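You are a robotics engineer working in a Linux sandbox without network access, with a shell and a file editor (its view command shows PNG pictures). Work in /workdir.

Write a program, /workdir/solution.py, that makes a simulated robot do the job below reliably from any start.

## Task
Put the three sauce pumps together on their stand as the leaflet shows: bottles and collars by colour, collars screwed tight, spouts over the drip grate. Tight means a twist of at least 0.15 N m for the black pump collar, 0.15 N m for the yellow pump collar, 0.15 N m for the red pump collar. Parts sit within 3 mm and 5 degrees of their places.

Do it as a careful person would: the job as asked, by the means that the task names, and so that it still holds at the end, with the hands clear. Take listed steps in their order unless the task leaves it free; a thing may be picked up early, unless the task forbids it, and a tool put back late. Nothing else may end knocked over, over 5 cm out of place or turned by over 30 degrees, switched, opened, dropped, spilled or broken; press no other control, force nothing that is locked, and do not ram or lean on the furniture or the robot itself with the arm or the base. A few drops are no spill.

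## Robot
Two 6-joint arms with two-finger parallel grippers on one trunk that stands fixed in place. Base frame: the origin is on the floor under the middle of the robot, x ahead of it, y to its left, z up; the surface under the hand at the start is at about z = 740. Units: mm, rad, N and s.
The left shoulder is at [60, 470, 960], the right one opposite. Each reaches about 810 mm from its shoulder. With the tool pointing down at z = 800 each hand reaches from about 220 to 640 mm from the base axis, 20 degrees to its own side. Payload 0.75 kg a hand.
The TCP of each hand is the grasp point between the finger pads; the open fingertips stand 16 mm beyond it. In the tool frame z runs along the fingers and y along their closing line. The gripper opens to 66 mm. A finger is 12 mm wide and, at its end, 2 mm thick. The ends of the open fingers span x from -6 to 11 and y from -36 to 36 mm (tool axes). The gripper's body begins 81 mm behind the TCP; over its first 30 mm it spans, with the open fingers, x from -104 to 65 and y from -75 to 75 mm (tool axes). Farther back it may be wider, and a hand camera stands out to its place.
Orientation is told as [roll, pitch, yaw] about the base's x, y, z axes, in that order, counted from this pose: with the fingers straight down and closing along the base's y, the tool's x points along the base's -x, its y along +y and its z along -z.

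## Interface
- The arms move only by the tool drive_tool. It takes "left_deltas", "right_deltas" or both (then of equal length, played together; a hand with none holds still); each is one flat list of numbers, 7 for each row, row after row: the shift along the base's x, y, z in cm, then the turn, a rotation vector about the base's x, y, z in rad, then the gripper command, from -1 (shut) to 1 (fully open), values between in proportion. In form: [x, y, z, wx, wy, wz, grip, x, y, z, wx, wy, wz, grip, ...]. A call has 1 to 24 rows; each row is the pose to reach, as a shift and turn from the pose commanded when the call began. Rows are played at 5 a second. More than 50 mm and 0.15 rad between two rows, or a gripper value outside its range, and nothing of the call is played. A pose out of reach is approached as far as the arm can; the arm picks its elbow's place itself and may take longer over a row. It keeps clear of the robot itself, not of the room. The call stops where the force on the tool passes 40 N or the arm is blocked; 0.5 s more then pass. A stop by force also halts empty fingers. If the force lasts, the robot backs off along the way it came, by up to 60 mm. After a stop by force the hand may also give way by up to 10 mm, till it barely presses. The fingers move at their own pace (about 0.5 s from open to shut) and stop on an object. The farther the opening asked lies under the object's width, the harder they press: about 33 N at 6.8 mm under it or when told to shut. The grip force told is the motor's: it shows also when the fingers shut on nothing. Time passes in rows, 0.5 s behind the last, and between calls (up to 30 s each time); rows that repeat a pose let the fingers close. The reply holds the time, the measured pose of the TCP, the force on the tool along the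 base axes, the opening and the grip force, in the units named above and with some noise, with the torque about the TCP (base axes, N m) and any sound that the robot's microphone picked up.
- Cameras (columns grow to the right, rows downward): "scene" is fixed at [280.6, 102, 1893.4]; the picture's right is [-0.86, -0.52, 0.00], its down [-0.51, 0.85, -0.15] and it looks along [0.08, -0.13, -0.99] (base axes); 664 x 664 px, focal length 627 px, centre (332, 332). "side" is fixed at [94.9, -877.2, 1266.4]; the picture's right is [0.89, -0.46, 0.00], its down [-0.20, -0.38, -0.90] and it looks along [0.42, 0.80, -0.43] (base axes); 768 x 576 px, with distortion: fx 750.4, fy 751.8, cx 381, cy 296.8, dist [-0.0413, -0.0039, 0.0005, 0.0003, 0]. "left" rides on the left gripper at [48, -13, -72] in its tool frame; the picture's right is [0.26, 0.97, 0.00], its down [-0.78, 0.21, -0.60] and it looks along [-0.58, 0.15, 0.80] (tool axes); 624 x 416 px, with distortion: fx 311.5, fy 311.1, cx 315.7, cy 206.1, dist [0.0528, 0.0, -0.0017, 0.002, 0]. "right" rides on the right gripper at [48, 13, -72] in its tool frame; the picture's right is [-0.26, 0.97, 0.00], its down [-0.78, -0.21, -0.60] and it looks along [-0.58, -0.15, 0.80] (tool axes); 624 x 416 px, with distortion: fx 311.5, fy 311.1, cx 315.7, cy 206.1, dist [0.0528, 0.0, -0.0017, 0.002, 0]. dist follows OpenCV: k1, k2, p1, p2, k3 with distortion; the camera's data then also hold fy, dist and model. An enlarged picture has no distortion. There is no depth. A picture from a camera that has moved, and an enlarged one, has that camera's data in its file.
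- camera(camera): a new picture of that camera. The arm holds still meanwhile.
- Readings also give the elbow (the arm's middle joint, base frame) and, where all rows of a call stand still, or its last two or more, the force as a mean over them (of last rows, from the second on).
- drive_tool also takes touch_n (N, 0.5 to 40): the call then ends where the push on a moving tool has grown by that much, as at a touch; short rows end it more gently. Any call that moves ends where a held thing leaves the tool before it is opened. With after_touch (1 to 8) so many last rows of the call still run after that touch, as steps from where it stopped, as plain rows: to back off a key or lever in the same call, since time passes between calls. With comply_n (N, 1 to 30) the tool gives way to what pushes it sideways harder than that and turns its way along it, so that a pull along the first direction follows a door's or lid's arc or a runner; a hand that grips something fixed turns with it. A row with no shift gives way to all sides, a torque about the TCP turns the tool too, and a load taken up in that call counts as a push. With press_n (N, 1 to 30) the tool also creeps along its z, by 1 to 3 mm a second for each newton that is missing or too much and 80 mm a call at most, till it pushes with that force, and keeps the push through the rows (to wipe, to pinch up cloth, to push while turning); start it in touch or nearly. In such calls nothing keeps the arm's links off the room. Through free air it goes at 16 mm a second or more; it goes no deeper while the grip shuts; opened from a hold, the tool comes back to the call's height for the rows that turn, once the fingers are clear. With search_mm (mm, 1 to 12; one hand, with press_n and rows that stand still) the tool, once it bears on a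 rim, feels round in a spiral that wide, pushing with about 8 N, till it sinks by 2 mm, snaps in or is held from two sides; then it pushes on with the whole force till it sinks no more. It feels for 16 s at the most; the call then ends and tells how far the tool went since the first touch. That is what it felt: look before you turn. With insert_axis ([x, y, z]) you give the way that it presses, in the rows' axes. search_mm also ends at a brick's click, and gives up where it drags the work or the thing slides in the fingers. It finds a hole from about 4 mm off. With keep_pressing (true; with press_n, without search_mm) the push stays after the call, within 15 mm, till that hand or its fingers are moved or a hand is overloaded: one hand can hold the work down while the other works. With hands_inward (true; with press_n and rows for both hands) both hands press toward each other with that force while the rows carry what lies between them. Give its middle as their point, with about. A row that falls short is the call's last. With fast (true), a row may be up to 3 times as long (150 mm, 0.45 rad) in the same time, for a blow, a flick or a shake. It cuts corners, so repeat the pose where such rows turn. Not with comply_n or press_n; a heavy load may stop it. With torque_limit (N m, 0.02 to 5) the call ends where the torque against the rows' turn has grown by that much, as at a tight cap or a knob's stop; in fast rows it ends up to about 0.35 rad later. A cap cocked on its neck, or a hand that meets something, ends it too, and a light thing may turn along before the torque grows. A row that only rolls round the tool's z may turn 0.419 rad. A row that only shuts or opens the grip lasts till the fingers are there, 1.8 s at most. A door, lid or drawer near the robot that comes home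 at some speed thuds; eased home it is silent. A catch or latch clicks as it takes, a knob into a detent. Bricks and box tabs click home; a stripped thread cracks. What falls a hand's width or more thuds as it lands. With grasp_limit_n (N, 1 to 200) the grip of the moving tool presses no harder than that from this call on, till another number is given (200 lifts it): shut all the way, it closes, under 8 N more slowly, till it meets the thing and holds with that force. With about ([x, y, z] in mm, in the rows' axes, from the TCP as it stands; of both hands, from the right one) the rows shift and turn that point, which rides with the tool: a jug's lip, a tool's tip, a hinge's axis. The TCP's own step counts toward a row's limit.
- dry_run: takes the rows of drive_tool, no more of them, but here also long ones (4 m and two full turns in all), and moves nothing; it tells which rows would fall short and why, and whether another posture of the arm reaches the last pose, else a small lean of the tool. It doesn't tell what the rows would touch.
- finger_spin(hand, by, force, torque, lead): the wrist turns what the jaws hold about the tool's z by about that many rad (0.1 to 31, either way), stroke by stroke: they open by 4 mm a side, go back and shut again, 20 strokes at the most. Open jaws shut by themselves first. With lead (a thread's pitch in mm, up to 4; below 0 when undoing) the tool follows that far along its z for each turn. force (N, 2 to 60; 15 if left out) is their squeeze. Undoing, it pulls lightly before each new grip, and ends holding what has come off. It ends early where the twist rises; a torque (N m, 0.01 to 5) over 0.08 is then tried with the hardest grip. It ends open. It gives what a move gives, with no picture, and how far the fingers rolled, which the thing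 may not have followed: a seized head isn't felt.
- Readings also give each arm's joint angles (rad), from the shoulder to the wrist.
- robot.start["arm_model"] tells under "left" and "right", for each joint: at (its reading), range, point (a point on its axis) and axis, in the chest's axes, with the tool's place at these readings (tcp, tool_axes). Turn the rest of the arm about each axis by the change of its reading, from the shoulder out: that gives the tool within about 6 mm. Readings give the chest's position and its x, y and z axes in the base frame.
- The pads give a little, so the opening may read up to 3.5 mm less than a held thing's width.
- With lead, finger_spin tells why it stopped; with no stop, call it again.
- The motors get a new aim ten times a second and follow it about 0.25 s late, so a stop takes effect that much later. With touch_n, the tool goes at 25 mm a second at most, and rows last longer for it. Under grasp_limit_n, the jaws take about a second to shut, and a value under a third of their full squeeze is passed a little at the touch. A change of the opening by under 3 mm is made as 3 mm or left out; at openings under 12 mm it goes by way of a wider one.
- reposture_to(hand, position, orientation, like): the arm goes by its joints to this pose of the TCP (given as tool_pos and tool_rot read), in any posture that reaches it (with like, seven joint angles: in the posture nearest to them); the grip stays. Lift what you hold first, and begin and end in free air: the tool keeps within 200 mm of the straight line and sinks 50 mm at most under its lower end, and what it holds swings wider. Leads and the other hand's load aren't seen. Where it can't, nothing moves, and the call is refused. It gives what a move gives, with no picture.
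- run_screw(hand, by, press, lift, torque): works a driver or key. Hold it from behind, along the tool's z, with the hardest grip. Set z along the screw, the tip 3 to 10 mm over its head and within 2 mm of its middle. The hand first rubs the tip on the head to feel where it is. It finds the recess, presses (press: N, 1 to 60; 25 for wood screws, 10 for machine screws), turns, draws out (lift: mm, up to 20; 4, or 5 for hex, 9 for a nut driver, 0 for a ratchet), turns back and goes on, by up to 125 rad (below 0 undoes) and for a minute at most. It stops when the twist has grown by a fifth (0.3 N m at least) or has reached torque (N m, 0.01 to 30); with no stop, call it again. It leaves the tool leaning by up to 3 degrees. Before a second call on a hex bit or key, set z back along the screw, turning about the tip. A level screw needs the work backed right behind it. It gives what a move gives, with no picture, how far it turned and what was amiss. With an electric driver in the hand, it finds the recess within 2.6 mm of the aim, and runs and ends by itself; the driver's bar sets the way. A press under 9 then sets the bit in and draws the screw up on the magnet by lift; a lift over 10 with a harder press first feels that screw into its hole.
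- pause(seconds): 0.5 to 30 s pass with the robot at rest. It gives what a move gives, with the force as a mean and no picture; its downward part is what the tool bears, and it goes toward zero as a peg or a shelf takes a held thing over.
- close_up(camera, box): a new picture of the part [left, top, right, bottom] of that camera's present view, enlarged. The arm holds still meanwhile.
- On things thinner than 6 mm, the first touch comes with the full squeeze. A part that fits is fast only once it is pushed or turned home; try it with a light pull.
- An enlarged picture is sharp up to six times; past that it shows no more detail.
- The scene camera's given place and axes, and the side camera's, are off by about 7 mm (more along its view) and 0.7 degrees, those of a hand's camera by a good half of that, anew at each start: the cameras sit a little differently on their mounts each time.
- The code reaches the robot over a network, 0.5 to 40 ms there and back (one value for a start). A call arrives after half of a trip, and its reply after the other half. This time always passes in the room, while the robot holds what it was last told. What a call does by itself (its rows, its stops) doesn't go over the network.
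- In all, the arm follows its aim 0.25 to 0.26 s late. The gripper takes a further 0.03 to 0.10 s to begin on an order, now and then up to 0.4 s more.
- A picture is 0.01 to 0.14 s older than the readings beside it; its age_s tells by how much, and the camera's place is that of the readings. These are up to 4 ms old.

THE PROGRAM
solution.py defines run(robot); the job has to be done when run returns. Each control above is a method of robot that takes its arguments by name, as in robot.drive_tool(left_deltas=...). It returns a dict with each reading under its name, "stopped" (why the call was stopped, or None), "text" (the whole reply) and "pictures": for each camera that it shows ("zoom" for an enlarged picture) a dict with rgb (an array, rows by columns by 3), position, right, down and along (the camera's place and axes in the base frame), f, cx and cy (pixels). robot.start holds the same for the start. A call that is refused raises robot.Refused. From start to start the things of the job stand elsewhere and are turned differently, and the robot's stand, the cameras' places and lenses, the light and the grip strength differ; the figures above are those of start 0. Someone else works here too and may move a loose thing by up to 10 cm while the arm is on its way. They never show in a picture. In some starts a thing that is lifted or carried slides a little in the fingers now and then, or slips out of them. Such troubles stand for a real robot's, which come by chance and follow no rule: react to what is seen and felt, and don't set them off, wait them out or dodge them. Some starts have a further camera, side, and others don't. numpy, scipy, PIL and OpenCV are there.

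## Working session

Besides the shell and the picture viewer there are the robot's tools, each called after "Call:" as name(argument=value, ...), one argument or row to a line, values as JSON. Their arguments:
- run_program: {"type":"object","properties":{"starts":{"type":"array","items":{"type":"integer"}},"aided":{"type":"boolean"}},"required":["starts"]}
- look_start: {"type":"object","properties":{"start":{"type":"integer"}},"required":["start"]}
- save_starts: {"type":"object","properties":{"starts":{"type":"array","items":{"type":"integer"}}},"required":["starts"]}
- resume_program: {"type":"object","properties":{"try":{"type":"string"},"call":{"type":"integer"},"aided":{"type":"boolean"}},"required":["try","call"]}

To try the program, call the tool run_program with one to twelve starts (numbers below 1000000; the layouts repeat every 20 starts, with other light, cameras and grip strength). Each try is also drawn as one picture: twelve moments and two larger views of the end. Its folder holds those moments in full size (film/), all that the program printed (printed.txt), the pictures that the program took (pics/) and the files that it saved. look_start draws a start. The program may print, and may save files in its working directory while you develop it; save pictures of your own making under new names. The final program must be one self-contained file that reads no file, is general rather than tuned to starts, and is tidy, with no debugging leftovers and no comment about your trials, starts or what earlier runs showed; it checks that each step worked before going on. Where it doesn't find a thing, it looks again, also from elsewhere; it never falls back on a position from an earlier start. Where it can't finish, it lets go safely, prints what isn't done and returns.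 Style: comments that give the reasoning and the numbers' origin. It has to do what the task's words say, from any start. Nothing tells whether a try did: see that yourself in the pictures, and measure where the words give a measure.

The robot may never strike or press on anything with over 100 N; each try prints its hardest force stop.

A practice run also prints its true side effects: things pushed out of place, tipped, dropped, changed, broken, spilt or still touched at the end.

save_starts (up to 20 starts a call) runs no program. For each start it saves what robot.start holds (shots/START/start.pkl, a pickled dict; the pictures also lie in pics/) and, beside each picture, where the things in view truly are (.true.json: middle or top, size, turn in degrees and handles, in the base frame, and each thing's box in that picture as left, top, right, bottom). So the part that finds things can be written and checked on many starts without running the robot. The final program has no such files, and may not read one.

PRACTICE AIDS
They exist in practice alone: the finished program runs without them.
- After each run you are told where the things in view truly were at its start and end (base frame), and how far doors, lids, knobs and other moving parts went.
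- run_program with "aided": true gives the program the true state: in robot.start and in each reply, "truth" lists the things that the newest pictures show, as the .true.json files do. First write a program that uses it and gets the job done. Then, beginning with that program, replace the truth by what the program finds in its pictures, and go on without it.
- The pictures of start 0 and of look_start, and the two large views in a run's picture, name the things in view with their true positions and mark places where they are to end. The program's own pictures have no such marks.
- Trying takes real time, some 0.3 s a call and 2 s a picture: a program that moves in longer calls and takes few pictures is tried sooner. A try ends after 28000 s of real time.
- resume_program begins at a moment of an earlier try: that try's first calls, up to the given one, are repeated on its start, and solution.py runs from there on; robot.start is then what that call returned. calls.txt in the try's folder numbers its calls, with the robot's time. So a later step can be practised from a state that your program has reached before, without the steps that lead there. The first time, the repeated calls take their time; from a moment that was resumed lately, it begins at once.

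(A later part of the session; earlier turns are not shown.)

View /workdir/pics/a.png

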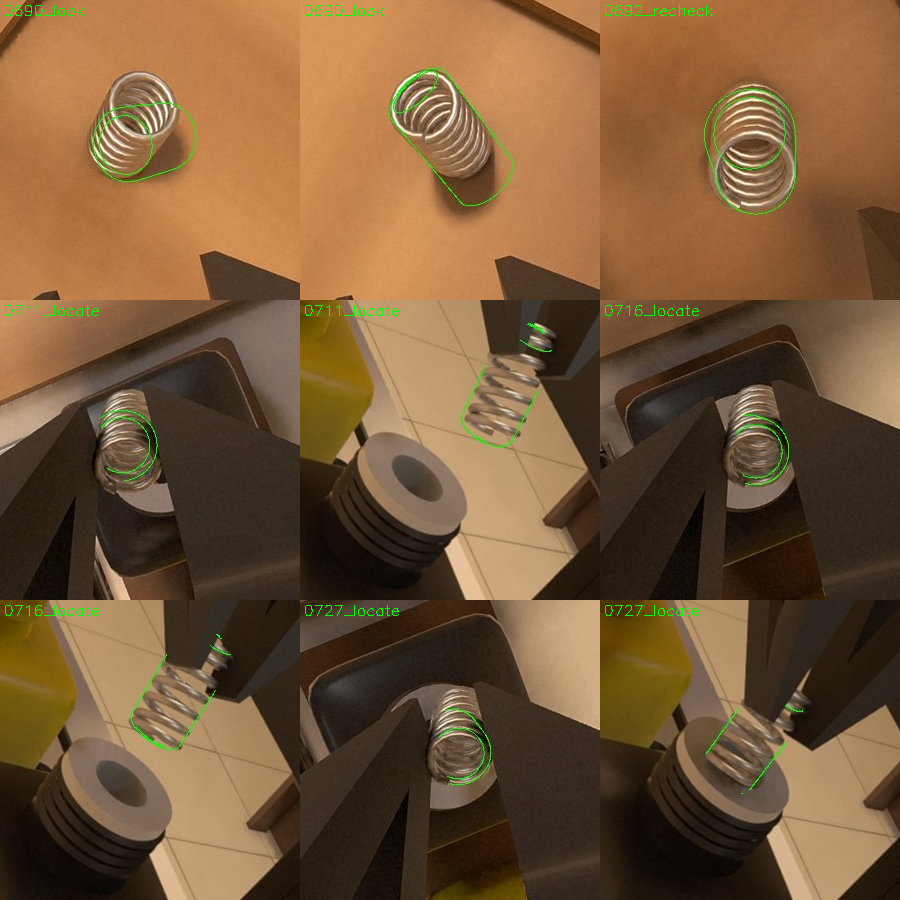

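```bash
cd /workdir; cat src/f_world.py
```

```text
# ---------------------------------------------------------------------------
# What lies where, as the scene camera shows it
# ---------------------------------------------------------------------------

# Rectangles of the table (lowest and highest x, y). A thing is first sought on the side on which
# it is laid out, or near where it was last seen, and then everywhere.
EVERYWHERE = np.array([[220.0, -600.0], [860.0, 640.0]])
MIDDLE, LEFT, RIGHT = np.array([[[340, -140], [640, 200]], [[270, 60], [830, 580]], [[240, -520], [800, 40]]], float)
BARE = np.array([[20.0, -585.0], [520.0, 640.0]])  # where things may be set down, from the middle of the table's front edge
FLOOR = Shape([block((-200, 1), (-900, 900), (-1, 0))])  # what shows beyond the table's front edge


class Thing:
    def __init__(self, kind, tint, zone):
        self.kind, self.shape, self.zone = kind, kind.shape, zone
        self.colour = tint if kind in (BOTTLE, COLLAR) else None  # the pump that it is made for
        self.tint = "dull" if (kind, tint) == (COLLAR, "black") else tint
        self.name = f"{tint} {kind.name}" if self.colour else kind.name
        self.T = None       # its pose; None while it is not found
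        self.lost = False   # its pose is in doubt, and kept only to steer clear of
        self.guesses = []   # other poses that the picture would allow
        self.score = 0.0    # how well the scene camera's picture fits; 0 if the pose is not from there
        self.pump = None    # the colour of the pump that it is part of
        self.fitted = False
        self.done = False   # a fitted collar is yet to be screwed down, and a head to be turned
        self.turned = 0.0   # by how much it has been screwed

    @property
    def middle(self):
        return apply(self.T, self.shape.middle)

    def lose(self):
        """It is to be sought anew, first within the 10 cm or so that it may have been moved."""
        self.zone = np.clip(self.middle[:2] + [[-130], [130]], *EVERYWHERE)
        self.lost, self.fitted, self.done = True, False, False

    def loose_at(self, T):
        self.T, self.guesses, self.score, self.fitted, self.done = T, [T], 0.0, False, False


def levelled(kind, T):
    """A lying round thing's turn about its own axis is chosen so that its x is level."""
    level = np.cross(Z, T[:3, 2])
    return T if kind.symmetry or norm(level) < 0.3 else pose(T[:3, 3], frame(T[:3, 2], level))


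@contextlib.contextmanager
def supposing(thing, T):
    """For planning: as if a thing lay at T, or with None, were gone."""
    real, thing.T = thing.T, T
    try:
        yield
    finally:
        thing.T = real


class World:
    def __init__(self, scene, leaflet):
        self.scene = scene
        self.leaflet, self.stand = Thing(LEAFLET, "any", None), Thing(STAND, "any", MIDDLE)
        self.rack, self.board = Thing(RACK, "wood", RIGHT), Thing(BOARD, "wood", LEFT)
        self.leaflet.T = leaflet
        self.parts = [Thing(GUTTER, "black", LEFT), Thing(GRATE, "grey", LEFT),
                      *[Thing(kind, colour, LEFT) for kind in (BOTTLE, COLLAR) for colour in POCKETS],
                      *[Thing(kind, tint, RIGHT) for kind, tint in ((BARREL, "grey"), (HEAD, "any"), (SPRING, "any")) for _ in POCKETS]]
        self.things = [self.leaflet, self.stand, self.rack, self.board, *self.parts]
        self.view = None   # the table as the last survey showed it,
        self.stood = None  # and the stand's pose then
        self.front = None  # a pose on the table's front edge, with x onto the table
        self.doubted = []  # kinds and places at which a close look has not found them

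    def shapes(self, *but):
        return [(thing.shape, thing.T) for thing in self.things if thing.T is not None and thing not in but]

    def fitted(self, kind, pump=None):
        return next((part for part in self.parts if part.fitted and part.kind is kind and part.pump == pump), None)

    def seat(self, kind, pump):
        return self.stand.T @ pose([*POCKETS.get(pump, (0, GUTTER_Y)), kind.seat])

    def doubts(self, kind, point):
        return sum(each is kind and norm((place - point)[:2]) < 12 for each, place in self.doubted)

    def in_sight(self, point):
        surveyed = np.all((point[..., :2] > EVERYWHERE[0] + 25) & (point[..., :2] < EVERYWHERE[1] - 25), -1)
        return surveyed & self.scene.whole.inside(self.scene.whole.pixels(point), 45)

    def in_rack(self, T):
        """Whether a thing stands in one of the rack's holes, which go down to its board."""
        if self.rack.T is None or abs(T[2, 2]) < 0.98:
            return False
        holes = apply(self.rack.T, [(x, y, 0) for x, *_ in _rails for y in (-85, 0, 85)])
        return norm((holes - T[:3, 3])[:, :2], axis=1).min() < 9

    def rested(self, thing, T, eye):
        """One picture does not tell the height: T slid along the line of sight to the lowest
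        place where the thing is clear of the table and of what is fixed on it."""
        ray = apply(T, thing.shape.middle) - eye
        ray = ray / ray[2]
        T = shifted(T, ray * (TABLE - lowest(thing.shape, T)))
        if thing not in self.parts:
            return T
        if thing.kind in (BARREL, HEAD, SPRING) and self.in_rack(T):
            return shifted(T, ray * 8)
        fixed = self.shapes(self.leaflet, *[part for part in self.parts if not part.fitted])
        for lift in range(0, 170, 2):
            there = shifted(T, ray * lift)
            depth = -clearance([(thing.shape, there)], fixed, 0)
            # What cuts a little into a wall lies beside it, not on top of it.
            if depth < 1.2 or (depth < 4 and any(clearance([(thing.shape, shifted(there, 3 * way))], fixed, 0) > -1.2
                                                 for way in (X, Y, -X, -Y))):
                return there
        return T

    def judged(self, view, thing, T):
        """How well a pose explains the picture's edges and colours; 0.35 and more is good."""
        part = view.around(apply(T, thing.shape.middle), thing.shape.radius + 8)
        off_colour = 1 - part.tinted(thing.tint, part.pixels(apply(T, thing.shape.core))).mean()
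        if thing not in self.parts:  # what lies on a board covers up to half of it
            off_colour = max(2 * off_colour - 1, 0)
        return part.evidence(thing.shape, T, self.shapes(thing)) - 0.4 * off_colour

    def refined(self, view, thing, T):
        tilt = 0.001 if thing not in self.parts else 0.02 if thing.shape.radius > 100 else 0.18
        spread = freedom([2.5, 2.5, 0.01], [tilt, tilt, min(4 / thing.shape.radius, 0.6)])
        return self.rested(thing, fit(thing.shape, self.rested(thing, T, view.eye), [view], spread, self.shapes(thing)), view.eye)

    def find_front(self, view):
        """The table's front edge: the first straight line before the boards with a step in colour along
        most of its length. (The joints of the floor's tiles make stronger ones farther out.)"""
        boards = np.array([thing.T[:3, 3] for thing in (self.board, self.rack)])
        turns = heading(boards[0] - boards[1]) - np.pi / 2 + np.arange(-0.15, 0.15, 0.005)
        lines = np.array([[pose(boards.mean(0) - rz(a) @ X * out, rz(a)) for a in turns] for out in range(170, 260, 2)])
        sides = block((-2.5, 2.5), np.arange(-440, 440, 10), [0]).reshape(2, -1, 3)
        u, v = np.clip(view.pixels([apply(T, sides) for T in np.concatenate(lines)]), 0, view.size - 1).astype(int).T
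        colours = np.log(view.rgb[v, u] + 25.0)
        steps = np.percentile(norm(colours[:, 0] - colours[:, 1], axis=-1), 30, axis=0).reshape(len(lines), -1)
        first = np.argmax(steps.max(1) > min(0.17, steps.max() / 2))
        self.front = np.concatenate(lines[first:first + 4])[steps[first:first + 4].argmax()]

    def account(self, views):
        """Tell the views which edges belong to what has been found, or to the floor."""
        for view in views:
            view.known = self.shapes(self.leaflet, *self.parts)
            view.covered = self.shapes(self.stand, self.rack, self.board) + [(FLOOR, self.front)] * (self.front is not None) + view.blockers

    def spots(self, view, thing, zone, rests):
        """The likeliest places in a rectangle, best first."""
        counts = np.ceil((zone[1] - zone[0]) / (300 if thing.shape.radius > 60 else 200)).astype(int)
        cell, found = (zone[1] - zone[0]) / counts, []
        for index in np.ndindex(*counts):
            found += spot(view, thing.kind, thing.tint, rests, zone[0] + cell * np.add(index, 0.5), cell.max() / 2, 6)
        return [T for _, T in sorted(found, key=lambda f: -f[0])]

    def fresh(self, view, thing, poses):
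        """Those of the poses that are not on a thing found, a place doubted twice, or one just given."""
        places = []
        for T in poses:
            middle, core = apply(T, thing.shape.middle), apply(T, thing.shape.core)
            if thing not in self.parts and any(norm(middle - other[:3, 3]) < 150 for _, other in self.shapes(thing, self.leaflet, *self.parts)):
                continue
            if self.doubts(thing.kind, middle) < 2 and all(norm((middle - place)[:2]) > 12 for place in places):
                beneath = view.on_plane(view.pixels(core), Z * (TABLE - 20))
                if hidden(beneath, view.eye, view.covered).mean() < 0.3:
                    places.append(middle)
                    yield T

    def find(self, views, things, zone, rests, enough):
        """Give these like things the best places in the zone, one after the other."""
        fine, rough = views[0], views[int(things[0].shape.radius > 60)]
        self.account(views)
        spots = self.spots(rough, things[0], zone, rests)
        for thing in things:
            kind = thing.kind
            guesses = [self.refined(fine, thing, T) for T in itertools.islice(self.fresh(fine, thing, spots), 3)]
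            scores = [self.judged(fine, thing, T) for T in guesses]
            if max(scores, default=0) < 0.6 * enough:
                return
            guesses, scores = [guesses[np.argmax(scores)]], [max(scores)]
            if thing in self.parts:
                # The place is sure sooner than the way it lies, so the other ways are tried there.
                ways = spot(rough, kind, thing.tint, [*kind.rests, *kind.odd_rests * int(scores[0] < 0.55)],
                            apply(guesses[0], kind.shape.middle)[:2], min(0.6 * kind.shape.radius + 4, 36), 1)
                guesses += [self.refined(fine, thing, T) for _, T in sorted(ways, key=lambda f: -f[0])[:5]]
                scores += [self.judged(fine, thing, T) for T in guesses[1:]]
            if max(scores) < enough:
                return
            thing.score, thing.guesses = max(scores), [guesses[k] for k in np.argsort(scores)[::-1] if scores[k] > 0.6 * max(scores)]
            thing.T = levelled(kind, thing.guesses[0])
            if self.front is None and self.board.T is not None and self.rack.T is not None:
                self.find_front(views[1])
            self.account(views)

    def seek(self, views, things):
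        for everywhere, odd, enough in ((False, False, 0.3), (False, True, 0.25), (True, False, 0.3), (True, True, 0.2)):
            for _, group in itertools.groupby(things, lambda thing: (thing.kind, thing.tint)):
                lost = [thing for thing in group if thing.T is None]
                if lost:
                    zones, kind = np.vstack([thing.zone for thing in lost]), lost[0].kind
                    self.find(views, lost, EVERYWHERE if everywhere else np.array([zones.min(0), zones.max(0)]),
                              [*kind.rests, *kind.odd_rests * odd], enough if kind.odd_rests else 0.2)

    def low_middle(self, thing):
        """A wrong way of lying makes the scene camera put a thing too high; this is halfway down from there."""
        eye = self.scene.whole.eye
        return thing.middle - (eye - thing.middle) / (eye - thing.middle)[2] * (lowest(thing.shape, thing.T) - TABLE) / 2

    def identify(self, thing, pictures, others):
        """How well, and in which pose, a loose thing fits close pictures from different sides. Besides
        the scene camera's guesses, all its ways of lying are tried in each picture. Lying flat on
        its support is the favoured explanation; any other must explain a seventh more."""
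        kind, shape, fits = thing.kind, thing.shape, []
        starts = [(T, self.scene.whole.eye) for T in thing.guesses]
        for picture in pictures:
            place = picture.on_plane(picture.pixels(self.low_middle(thing)), Z * (TABLE + shape.half.min() + 5))[:2]
            view = from_above([picture], place - shape.radius - 80, place + shape.radius + 80, 2.0 if shape.radius < 60 else 1.0)
            ways = sorted(spot(view, kind, "any", [*kind.rests, *kind.odd_rests], place, 20 + min(shape.radius / 2, 20), 1), key=lambda way: -way[0])
            starts += [(self.rested(thing, T, picture.eye), picture.eye) for _, T in ways[:5]]
        for guess, eye in starts:
            # A guess is least sure along the line of sight that it comes from.
            loose = looseness(kind, guess, 0, 4 if shape.radius > 100 else 6, 0.3)
            loose[:3, :3] = frame(apply(guess, shape.middle) - eye, X) * [3.5, 3.5, 6]
            flat = freedom([3.5, 3.5, 1.5], [0.003, 0.003, min(5 / shape.radius, 0.3)])
            for spread, favour in [(loose, 0.87), (flat, 1.0)][:1 + (np.abs(guess[2, :3]).max() > 0.999)]:
                score, T = matched(kind, guess, pictures, spread, others)
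                fits.append((favour * score, T, spread, favour))
        twins = [part.middle for part in self.parts if part.fitted and part.kind is kind]
        fits = [(f[0] * all(norm(apply(f[1], shape.middle) - twin) > 12 for twin in twins), *f[1:]) for f in fits]
        # The best few are fitted once more, with the edges that show in their new poses.
        for _, guess, spread, favour in sorted((f for f in fits if f[0] > 0), key=lambda f: -f[0])[:4]:
            score, T = matched(kind, guess, pictures, spread * 0.6, others)
            fits.append((favour * score, T, spread, favour))
        note("  identify", np.sort([f[0] for f in fits])[::-1][:8])
        return max(fits, key=lambda f: f[0])[:2]

    def tie(self, thing, T):
        """The shift that puts a pose, as a hand's camera found it, where the scene camera last showed
        the thing, and at rest; and how well it fits there."""
        spread = freedom([3, 3, 0.01], 0.001)
        there = self.rested(thing, fit(thing.shape, T, [self.view], spread, self.shapes(thing)), self.view.eye)
        return apply(there, thing.shape.middle) - apply(T, thing.shape.middle), self.judged(self.view, thing, there)

    def survey(self, pictures, but=()):
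        """Check that each thing is where it was, and seek those that are not."""
        views = [from_above(pictures, EVERYWHERE[0] - 30, EVERYWHERE[1] + 30, scale) for scale in (2.0, 1.0)]
        self.view = views[0]
        loose = [thing for thing in (self.rack, self.board, *self.parts) if not thing.fitted and thing not in but]
        for thing in loose:
            if thing.T is not None and thing.score and self.judged(views[0], thing, thing.guesses[0]) < 0.7 * thing.score:
                thing.lose()
        for thing in self.things:
            thing.T, thing.lost = None if thing.lost else thing.T, False
        self.follow_stand(views)
        self.seek(views, loose)
        self.view.known, self.view.covered = [], []

    def follow_stand(self, views):
        """What is fitted goes along with it. It fits with 0.7 where it is, but with up to 0.4 one pocket off."""
        stand, riders = self.stand, {part: part.T for part in self.parts if part.fitted}
        T = None if stand.T is None else self.refined(views[0], stand, stand.T)
        score = 0.0 if T is None else self.judged(views[0], stand, T)
        if score < 0.5:
            for thing in (stand, *riders):
                thing.T = None
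            self.seek(views, [stand])
            if score < 0.25 or (stand.T is not None and stand.score > score):
                T = stand.T
        # Seen between the bottles, its place is less sure than it was; 2 mm count as no change.
        stand.T = self.stood if T is None or (riders and norm(gap(self.stood, T) * [1, 1, 1, 0, 0, 130]) < 2) else T
        for part, before in riders.items():
            part.T = stand.T @ inverse(self.stood) @ before
        self.stood = stand.T
        if T is None:
            raise Trouble("the stand is not in sight")
```

```bash
cd /workdir; grep -n "^def \|^class \|    def " src/c_vision.py; sed -n '/    def agreement/,/^class \|^def fit/p' src/c_vision.py | head -90; sed -n '/^def looseness/,/^class/p;/^def matched/,/^def /p' src/c_vision.py | head -70
```

```text
21:class Picture:
24:    def __init__(self, rgb, focal, centre, T, blockers=()):
34:    def of(cls, shot, T, blockers=()):
39:    def eye(self):
42:    def pixels(self, points):
46:    def rays(self, pixels):
50:    def on_plane(self, pixels, point, normal=Z):
54:    def scale(self, point):
58:    def inside(self, pixels, border=0):
61:    def box(self, point=None, half=None):
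69:    def around(self, point, half):
78:    def tinted(self, tint, pixels):
85:    def soft(self):
89:    def edges(self):
102:    def nearest(self):
127:    def striped(self, point):
139:    def at(self, layer, points):
143:    def visible(self, shape, T, others, count):
152:    def outline(self, shape, T, others=(), count=240):
159:    def move(self, M):
163:    def agreement(self, shape, T, others=()):
179:    def evidence(self, shape, T, others=()):
184:    def offsets(self, pixels, normals, reach):
201:def hidden(points, eye, others):
212:def peak(before, at, after):
217:def told_pose(shot):
223:def freedom(shift, turn, axes=np.eye(3)):
230:def looseness(kind, T, shift, swing, most=0.2):
238:def stepped(shape, T, step):
244:def direction_bins(normals):
248:def search(shape, T, pictures, spread, others=()):
282:def polish(shape, origin, pictures, spread, others=(), reaches=(1.5, 1.0, 0.7, 0.5, 0.4), doubt=0.0, lead=np.zeros(6)):
313:def fit(shape, T, pictures, spread, others=()):
321:def matched(kind, guess, pictures, spread, others):
331:def from_above(pictures, low, high, scale):
349:def resting(kind, up, at, step, all_round=False):
359:def spot(view, kind, tint, rests, at, half, count):
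379:    def cells_of(pixels):
    def agreement(self, shape, T, others=()):
        """The share of the visible outline that lies on edges, beyond what would by chance;
        for a coil, how much more striped it is within than around."""
        points, normals = self.outline(shape, T, others, 300)
        middle = apply(T, shape.middle)
        if len(points) < 50:
            return 0.0
        if shape.ribbed:
            return self.at(self.striped(middle), middle + (points - middle) * PROBES[0, :, None, None]).mean(1) @ PROBES[1]
        scale = self.scale(middle)
        aside = np.array([0, -3.5, -2, 2, 3.5])[:, None, None] * max(scale, 2)
        at = np.clip(self.pixels(points) + aside * normals + 0.5, 0, self.size - 1).astype(int)
        near = self.nearest[direction_bins(normals), at[..., 1], at[..., 0]] / 4
        on = np.exp(-0.5 * (near / np.hypot(1.1, 0.3 * scale)) ** 2).mean(1)
        return on[0] - 0.6 * on[1:].mean()

    def evidence(self, shape, T, others=()):
        """The agreement, weighted so that of two poses the one that explains more edges wins."""
        length = len(self.visible(shape, T, others, 300)[0]) / 300 * shape.showing(apply(inverse(T), self.eye))[-1]
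        return self.agreement(shape, T, others) * min(length / shape.radius / (5 if shape.ribbed else 9), 1.5) ** 0.4

    def offsets(self, pixels, normals, reach):
        """How far along each normal the most telling edge within reach lies, and how clear it is."""
        steps = np.arange(-np.ceil(reach) - 2, np.ceil(reach) + 3)
        at = (pixels[:, None] + normals[:, None] * steps[:, None]).astype(np.float32)
        sideways = (normals[:, None, ::-1] * [1.5, -1.5]).astype(np.float32)
        colours = sum(cv2.remap(self.soft, at + k * sideways, None, cv2.INTER_LINEAR, borderMode=cv2.BORDER_REPLICATE)
                      for k in (-1, 0, 1))
        change = norm(colours[:, 2:] - colours[:, :-2], axis=-1)
        strength, turn = (cv2.remap(layer, at[:, 2:-2], None, cv2.INTER_NEAREST) for layer in self.edges)
        agree = np.abs(np.cos(turn) * normals[:, :1] + np.sin(turn) * normals[:, 1:]) > 0.88
        tops = (change[:, 1:-1] >= change[:, 2:]) & (change[:, 1:-1] > change[:, :-2]) & agree & (strength > 0.7)
        clear = tops * strength / (strength + 1.5)
        exact = steps[2:-2] + peak(change[:, :-2], change[:, 1:-1], change[:, 2:])
        best = np.arange(len(pixels)), (clear * np.exp(-2 * np.minimum((exact / reach) ** 2, 20))).argmax(1)
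        return np.where(clear[best] > 0, exact[best], 0), clear[best]


def hidden(points, eye, others):
    """Which points these shapes hide from the eye, with a margin for their own uncertainty."""
    sight, behind = unit(points - eye), np.zeros(len(points), bool)
    for shape, T in others:
        near = ~behind & (norm(np.cross(sight, apply(T, shape.middle) - eye), axis=1) < shape.radius)
        if near.any():
            back = inverse(T)
            behind[near] = shape.hides(apply(back, eye), apply(back, points[near] - 2 * sight[near]), 0.5)
    return behind


def peak(before, at, after):
    """Where a parabola through three neighbouring values has its top."""
    return 0.5 * (before - after) / np.minimum(before - 2 * at + after, -1e-9)


def told_pose(shot):
    """The camera's pose as the robot tells it."""
    u, _, vt = np.linalg.svd(np.column_stack([shot["right"], shot["down"], shot["along"]]))
    return pose(shot["position"], u @ vt)


def freedom(shift, turn, axes=np.eye(3)):
    """The spread of a pose: so many mm along, and so many rad about, each of these axes."""
    spread = np.zeros((6, 6))
    spread[:3, :3], spread[3:, 3:] = axes * shift, axes * turn
    return spread


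def looseness(kind, T, shift, swing, most=0.2):
    """The spread of a thing's pose: so many mm of shift, and about each of its axes a turn that
    moves its far corners by swing (mm). A round thing's turn about its own axis does not show."""
    spread = freedom(shift, 0)
    spread[3:, 3:] = T[:3, :3] * np.minimum(swing / kind.shape.levers, most) * [1, 1, bool(kind.symmetry)]
    return spread


def stepped(shape, T, step):
    """T shifted, and turned about the shape's middle."""
    middle, R = apply(T, shape.middle), rotation(step[3:])
    return pose(middle + step[:3] + R @ (T[:3, 3] - middle), R @ T[:3, :3])


def direction_bins(normals):
    return np.round(np.arctan2(normals[:, 1], normals[:, 0]) * (BINS / np.pi)).astype(int) % BINS


def search(shape, T, pictures, spread, others=()):
    """A swarm of poses about T closes in on the one whose outline lies best on the edges,
    while the distance at which an edge still counts shrinks. It is given in units of the spread."""
    chance = np.random.default_rng(1)
    middle = apply(T, shape.middle)
def looseness(kind, T, shift, swing, most=0.2):
    """The spread of a thing's pose: so many mm of shift, and about each of its axes a turn that
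    moves its far corners by swing (mm). A round thing's turn about its own axis does not show."""
    spread = freedom(shift, 0)
    spread[3:, 3:] = T[:3, :3] * np.minimum(swing / kind.shape.levers, most) * [1, 1, bool(kind.symmetry)]
    return spread


def stepped(shape, T, step):
    """T shifted, and turned about the shape's middle."""
    middle, R = apply(T, shape.middle), rotation(step[3:])
    return pose(middle + step[:3] + R @ (T[:3, 3] - middle), R @ T[:3, :3])


def direction_bins(normals):
    return np.round(np.arctan2(normals[:, 1], normals[:, 0]) * (BINS / np.pi)).astype(int) % BINS


def search(shape, T, pictures, spread, others=()):
    """A swarm of poses about T closes in on the one whose outline lies best on the edges,
    while the distance at which an edge still counts shrinks. It is given in units of the spread."""
    chance = np.random.default_rng(1)
    middle = apply(T, shape.middle)
    width = max(norm(spread[:3], axis=1).max(), 0.6 * (norm(T[:3, :3].T @ spread[3:], axis=1) * shape.levers).max())
    swarm, lead = chance.normal(size=(700, 6)), np.zeros(6)
    swarm[0] = 0
    for generation, slack in enumerate(np.geomspace(max(width / 3, 0.8), 0.5, 9)):
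        if generation % 3 == 0:
            best = stepped(shape, T, spread @ lead)
            views = [(picture, *picture.outline(shape, best, others, 110)) for picture in pictures]
            unturn = T @ inverse(best)
        steps = swarm @ spread.T
        turns = Rotation.from_rotvec(steps[:, 3:]).as_matrix()
        total, counted = 0, 1e-9
        for picture, points, normals in views:
            rim, middles = (apply(unturn, points) - middle) @ turns.transpose(0, 2, 1), middle + steps[:, None, :3]
            if shape.ribbed:
                total = total + sum(3 * weight * picture.at(picture.striped(middle), middles + size * rim[:, ::3]).sum(1)
                                    for size, weight in PROBES.T)
            else:
                at = np.clip(picture.pixels(middles + rim) + 0.5, 0, picture.size - 1).astype(int)
                worth = np.exp(-0.5 * (np.arange(256) / 4 / min(np.hypot(slack * picture.scale(middle), 0.8), 25)) ** 2)
                total = total + worth[picture.nearest[direction_bins(normals), at[..., 1], at[..., 0]]].sum(1)
            counted += len(points)
        leaders = swarm[np.argsort(0.004 * (swarm**2).sum(1) - total / counted)[:30]]
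        lead = leaders[0]
        a, b, c = leaders[np.int_(30 * chance.random((3, 260)) ** 1.5)]
        swarm = np.vstack([leaders, a + 0.6 * (b - c) * chance.random((260, 1))
                           + chance.normal(size=(260, 6)) * chance.random((260, 1)) * 2 * slack / width])
    return lead


def polish(shape, origin, pictures, spread, others=(), reaches=(1.5, 1.0, 0.7, 0.5, 0.4), doubt=0.0, lead=np.zeros(6)):
    """Least squares on the edges' exact places. Each picture but the first may be off sideways by
    about doubt (mm), and is moved to agree."""
    T, x = stepped(shape, origin, spread @ lead), np.r_[lead, np.zeros(2 * len(pictures))]
    for reach in reaches:
        middle = apply(T, shape.middle)
        normal, right = np.eye(len(x)), -x
        for k, picture in enumerate(pictures):
            points, normals = picture.outline(shape, T, others, 400)
            if len(points) < 12:
                continue
            scale = picture.scale(middle)
            pixels, window = picture.pixels(points), np.hypot(reach * scale, 1.5)
            offsets, clear = picture.offsets(pixels, normals, window)
            slope = np.column_stack([((picture.pixels(points + 0.01 * d) - pixels) * normals).sum(1) for d in np.eye(3)]) * 100
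            J = np.zeros((len(points), len(x)))
            J[:, :6] = np.hstack([slope, np.cross(points - middle, slope)]) @ spread
            J[:, 6 + 2 * k:8 + 2 * k] = -doubt * (k > 0) * slope @ picture.T[:3, :2]
```

```bash
cd /workdir; wc -l src/*.py; cat src/j_job.py
```

```text
   185 src/a_geometry.py
   170 src/b_shapes.py
   145 src/b_things.py
   403 src/c_vision.py
   289 src/d_arm.py
   175 src/e_calibration.py
   276 src/f_world.py
   300 src/g_planning.py
   339 src/h_handling.py
   311 src/i_fitting.py
   273 src/j_job.py
  2866 total


# ---------------------------------------------------------------------------
# Screwing the collars, turning the spouts, and the job as a whole
# ---------------------------------------------------------------------------

ROLL = np.eye(6)[5]
TIGHT = 0.3  # N m as read: the 0.15 asked for, and as much again for the wrist's friction and the noise
SNUG = 0.2   # N m; a collar that still runs freely reads under 0.15
PATIENCE = 5000.0  # s; the job takes about 2000
STEPS = [(GUTTER, None), (GRATE, None), *itertools.product((BOTTLE, BARREL, SPRING, COLLAR, HEAD), POCKETS)]


def aligned(turn, lean):
    """Whether a head is within the 5 degrees allowed, less twice the 0.5 that it is measured to."""
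    return np.hypot(turn, norm(lean)) < rad(4)


def plumb(arm, point, roll, slant=0.0):
    """The posture that has the fingertips about a point, from straight above or pointed outward by so much."""
    R = rotation(np.cross(unit((point - arm.base) * [1, 1, 0]), Z) * slant) @ DOWN
    return np.r_[posture(arm.base, pose(point - R[:, 2] * TIP[2], R))[:5], roll]


class Job(Fitter):
    def nearer_arm(self, point, opening):
        """The arm to turn something there; the other one makes room."""
        arm = min(self.arms.values(), key=lambda arm: norm((point - arm.base_at_stand)[:2]))
        arm.base, arm.opening = arm.base_at_stand, opening
        self.planner.park(self.planner.other(arm))
        return arm

    # -- the collars ---------------------------------------------------------

    def stroke(self, arm):
        """Roll the wrist through its range, following the thread down, and tell the greatest twist.
        Fingers that slip for long walk off the collar, so once the twist rises it goes by single rows,
        and by few of them; wrist, pads and bottle take up one such row with about 0.4 N m."""
        width, rising, twists = arm.width, False, [0.0]
        while arm.q[5] < 2.3 and twists[-1] <= TIGHT and max(twists[:-3], default=0) <= SNUG:
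            step = 0.13 * (ROLL + np.linalg.solve(jacobian(arm.q), np.r_[Z * -PITCH / (2 * np.pi), 0, 0, 0]))
            if rising:
                arm.drive([arm.motors + arm.lag + 0.1 * ROLL] * 3)
            else:
                with contextlib.suppress(Trouble):
                    arm.drive(list(arm.motors + arm.lag + np.arange(1, 11)[:, None] * step), torque_limit=0.15)
            twists.append(arm.reply[arm.hand + "_torque"][2])
            note("   turn", rising, round(arm.q[5], 2), twists[-1], arm.lag[5:], arm.width, bool(arm.reply["stopped"]))
            if arm.width < width - 2:
                raise Trouble("the fingers slipped off the collar")
            rising = bool(arm.reply["stopped"]) or twists[-1] > 0.16 or max(twists) > SNUG
        return max(twists)

    def screw(self, collar):
        """Screw a collar down that lies on its neck, looking at it before each stroke. One that lies
        cocked is levelled by fingers that close softly along its lean; then it drops onto the thread."""
        seat, hosts = self.world.seat(COLLAR, collar.pump), self.hosts(COLLAR, collar.pump)
        neck, twist, levellings = seat[:3, 3], 0.0, 0
        arm = self.nearer_arm(neck, 54)
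        self.planner.travel(arm, plumb(arm, neck + Z * (THREAD + 27), -2.6))
        for _ in range(10):
            pictures = self.pictures_of(collar, [(arm, None)], hosts, neck, neck, 55)
            T, score = self.locate(collar, pictures, *[(guess, [1.2, 1.2, 3], 3.3) for guess in (collar.T, shifted(seat, Z * THREAD))])
            note("check", "collar", round(score, 2), gap(seat, T) * [1, 1, 1, 57, 57, 57])
            if score < 0.25:
                if not collar.turned:
                    collar.lose()
                raise Trouble(f"the {collar.name} is not on its neck")
            collar.T, height, cocked = T, T[2, 3] - neck[2], angle(T[:3, 2], Z) > 0.13
            # A look from above tells the height to a few mm only; the turns that it took count too.
            if twist > TIGHT and height < (5.5 if collar.turned > 9 else 2.5):
                collar.T, collar.done = seat, True
                return
            levellings += cocked
            if levellings > 2 and not collar.turned:
                collar.loose_at(T)
                raise Trouble(f"the {collar.name} lies cocked on its neck")
            roll = -2.6 + cocked * ((heading(arm.tool[:3, 1]) - heading(T[:3, 2]) + arm.q[5] + 2.6) % np.pi)
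            arm.roll(roll)
            arm.close_in(forward(arm.base, plumb(arm, neck + Z * (np.clip(height, 0, THREAD + 3) + 7), roll)), stride=3)
            arm.grip(0, grasp_limit_n=3 if cocked else 25 if twist > SNUG else 17)
            twist = self.stroke(arm) if not cocked and 34 < arm.width < 38.2 else 0.0
            collar.turned += (arm.q[5] - roll) * (arm.q[5] > roll + 0.1)
            if arm.q[5] > 2.3 and twist <= SNUG:
                # Let go while it is tipped back, the bottle swings forward and throws the barrel to the front of its
                # play. Clamped at the back of it, the barrel would let the head lean by 6 degrees, not by 3.
                arm.wiggle(np.outer([3, 6, 6], self.world.stand.T[:3, 1]))
            arm.grip(54, grasp_limit_n=200)
            arm.rise(20)
            arm.make_sure()
        raise Trouble(f"the {collar.name} does not screw down")

    # -- the heads -----------------------------------------------------------

    def misalignment(self, head):
        """The turn that brings a spout over the grate (the short way, unless another head is in that), and
        the head's lean as a rotation vector. The scene camera finds the cap first, and then the spout on its
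        round about it. The cap's face is 39 mm above the collar, in whose hole the stem has 0.6 mm of play."""
        seat = self.world.seat(HEAD, head.pump)
        self.planner.park(*self.arms.values())
        picture, sideways = self.scene.picture(apply(seat, Z * 53), 85), freedom([3, 3, 0.01], 0.0001)
        T = fit(CAP, seat, [picture], sideways)
        T = max((T @ pose(R=rz(a)) for a in np.arange(0, 2 * np.pi, 0.01)), key=lambda each: picture.agreement(SPOUT, each, [(CAP, T)]))
        T = polish(HEAD.shape, T, [picture], freedom([1, 1, 0.1], [0.03, 0.03, 0.02]))
        score, by = picture.agreement(SPOUT, T, [(CAP, T)]), wrap(heading(seat[:3, 0]) - heading(T[:3, 0]))
        show("spout", [picture], [(HEAD.shape, T)])
        if score < 0.25:
            head.lose()
            raise Trouble(f"there is no head on the {head.pump} pump")
        head.T = seat @ pose(R=rz(-by))
        heads = [(part.shape, part.T) for part in self.world.parts if part.fitted and part.kind is HEAD and part is not head]
        collar = fit(COLLAR_FROM_ABOVE, self.world.seat(COLLAR, head.pump), [picture], sideways / 2, [(HEAD.shape, T), *heads])
        aside = np.cross(Z, (fit(CAP_FACE, seat, [picture], sideways) - collar)[:3, 3])
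        lean = unit(aside) * max(norm(aside) - 0.6, 0) / 39
        note("check", "head", "spout", head.pump, round(score, 2), round(np.degrees(by), 1), round(np.degrees(norm(lean)), 1), np.degrees(lean @ seat[:3, :2]))
        if abs(by) > 0.5 and any(clearance([(head.shape, seat @ pose(R=rz(-a)))], heads, 3) < 3 for a in np.linspace(0, by, 25)[:-2]):
            by -= np.sign(by) * 2 * np.pi
        return by, lean

    def aim_spout(self, head):
        """Turn a head by its cap, on which a light grip does, and then straighten it. That holds only
        till the stand is shaken, so it waits until all heads are in."""
        seat, hosts = self.world.seat(HEAD, head.pump), self.hosts(HEAD, head.pump)
        cap, all_in = apply(seat, Z * 48), all(self.world.fitted(HEAD, pump) for pump in POCKETS)
        for _ in range(6):
            by, lean = self.misalignment(head)
            turning = abs(by) > 0.12  # else the spout passes between the fingers where it is to be
            if aligned(by, lean) or not (turning or all_in):
                head.done = True
                return
            arm, by = self.nearer_arm(cap, 50), np.clip(by, -2.5, 2.5) * turning
            # The hand slants where the arm would else be stretched.
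            reach = max(norm((apply(seat, -Y * out) - arm.base)[:2]) for out in (0, 50 * (not turning)))
            slant, line = np.clip((reach - 550) / 200, 0, 0.35), (head.T if turning else seat)[:3, 0]
            roll = by / 2 + wrap(heading(forward(0, plumb(arm, cap, 0, slant))[:3, 1]) - heading(line) - by / 2, np.pi)
            self.planner.travel(arm, plumb(arm, cap + Z * 22, roll, slant))
            T, score = self.locate(head, self.pictures_of(head, [(arm, None)], hosts, seat[:3, 3], cap, 70), (head.T, [1.2, 1.2, 3], 1.5))
            high = Z * (T - seat)[2, 3] * (score > 0.25)
            note("  cap", round(score, 2), high[2:], round(slant, 2), turning)
            if turning:
                arm.close_in(forward(arm.base, plumb(arm, cap + high, roll, slant)), stride=3)
                arm.grip(0, grasp_limit_n=6)
                if 23 < arm.width < 28:
                    arm.roll(arm.q[5] - by)
                    head.T = turn_about(cap, rz(by)) @ head.T
            else:
                self.straighten(arm, shifted(seat, high))
            arm.grip(50, grasp_limit_n=200)
            arm.rise(25)
        raise Trouble(f"the head of the {head.pump} pump does not stay upright with its spout over the grate")

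    def straighten(self, arm, seat):
        """The spout's weight makes a head lean by 3 to 6 degrees in its play, and one that is gripped falls
        back when it is let go. So the fingers straddle the spout, push the cap back till the stem's foot has
        slid to the front of the barrel, and ease off; friction keeps the foot there. Then they centre the spout."""
        R, back = arm.tool[:3, :3], seat[:3, 1]

        def at(y, z=45):
            return pose(apply(seat, [0, y, z]) - R @ TIP, R)

        touch = next(y for y in np.arange(-35, 0, 0.5) if clearance(fingers(at(y), 14), [(CAP, seat)], 1) <= 0)
        arm.straight(at(touch - 13, 68), pace=0.4, opening=26)
        arm.close_in(at(touch - 13), TIP, stride=4)
        arm.grip(14)
        # The stem's play ends 1 to 3 mm behind the upright, and then the bottle tips along by up to 5 mm.
        left = arm.close_in(at(touch + 4.5), TIP, back, stride=3)
        note("  pushed", touch, round(left, 1), gap(at(touch + 4.5), arm.tool)[:3] @ seat[:3, :3], arm.width)
        arm.close_in(at(touch - 5), TIP, -back, stride=1.5)
        arm.close_in(at(-50), TIP, -back, stride=6)
        arm.grip(8.5)
        note("  centred", gap(at(-50), arm.tool)[:3] @ seat[:3, :3], arm.width)

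    # -- the whole -----------------------------------------------------------

    def open_steps(self):
        parts = [(kind, pump, self.world and self.world.fitted(kind, pump)) for kind, pump in STEPS]
        return [(kind, pump) for kind, pump, part in parts if not (part and part.done)]

    def advance(self, kind, pump):
        """Do what comes next for this place."""
        part, holder = self.world.fitted(kind, pump), next((arm for arm in self.arms.values() if arm.load), None)
        if holder and holder.load.kind is kind and not part:
            self.insert(holder, pump)
        elif holder:
            self.put_aside(holder)
        elif not part:
            if STEPS.index((kind, pump)) <= 2:  # the first bottle ends all drawing
                self.place_stand(final=kind is BOTTLE)
            self.fetch(kind, pump)
        elif kind is COLLAR:
            self.screw(part)
        else:
            self.aim_spout(part)

    def fit_part(self, kind, pump):
        for _ in range(10):
            if (kind, pump) not in self.open_steps():
                return
            self.advance(*self.open_steps()[0])
        raise Trouble(f"the {kind.name} cannot be brought to its place")

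    def free_hands(self, keep):
        """After a mishap: let go of what is fixed or gone, and set a part down unless it is to be kept."""
        for arm in self.arms.values():
            arm.read(self.robot.pause(seconds=0.5))
            if arm.load and arm.width <= EMPTY:
                arm.load.T = arm.carried
                arm.load.lose()
                arm.load = None
            if arm.load and arm.load.kind is STAND:
                self.let_go(arm)
            elif arm.load:
                self.lift(arm)
                if not keep:
                    self.put_aside(arm)
            elif arm.opening < 5:
                arm.grip(min(arm.width + 14, OPEN), grasp_limit_n=200)
                self.draw_back(arm)

    def persist(self, action, *arguments):
        """Try an action again after each mishap. What is held is first kept, then kept while stock
        is taken, and the third time set down to be taken anew."""
        for attempt in range(16):
            if max(arm.reply["t"] for arm in self.arms.values()) > PATIENCE:
                break
            try:
                if self.world:
                    self.planner.mishaps = attempt
                if self.world and attempt:
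                    self.free_hands(keep=attempt % 3)
                    if attempt % 3 != 1 or not any(arm.load for arm in self.arms.values()):
                        self.survey()
                return action(*arguments)
            except Exception as error:
                print(f"{action.__name__}: {error}")
                note("TROUBLE", action.__name__, error)
        raise Trouble("it went wrong time after time")

    def review(self):
        """A head may have been turned or shaken while its neighbour was handled."""
        for pump in POCKETS:
            if head := self.world.fitted(HEAD, pump):
                head.done = aligned(*self.misalignment(head))

    def do(self):
        for action in self.prepare, self.take_stock:
            self.persist(action)
            checkpoint(self, action.__name__)
        for _ in range(5):
            for kind, pump in self.open_steps():
                self.planner.detours = 0
                self.persist(self.fit_part, kind, pump)
                checkpoint(self, f"{kind.name}-{pump}")
            self.persist(self.review)
            if not self.open_steps():
                return

    def leave(self):
        for attempt in range(3):
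                self.free_hands(keep=False)
                return self.planner.park(*self.arms.values())


def run(robot):
    job = Job(robot)
    try:
        job.do()
    except Trouble as trouble:
        print(f"Giving up: {trouble}.")
    job.leave()
    left = [kind.name + f" ({pump} pump)" * bool(pump) for kind, pump in job.open_steps()]
    print("Not done: " + ", ".join(left) if left else "The three pumps are together on their stand.")
```

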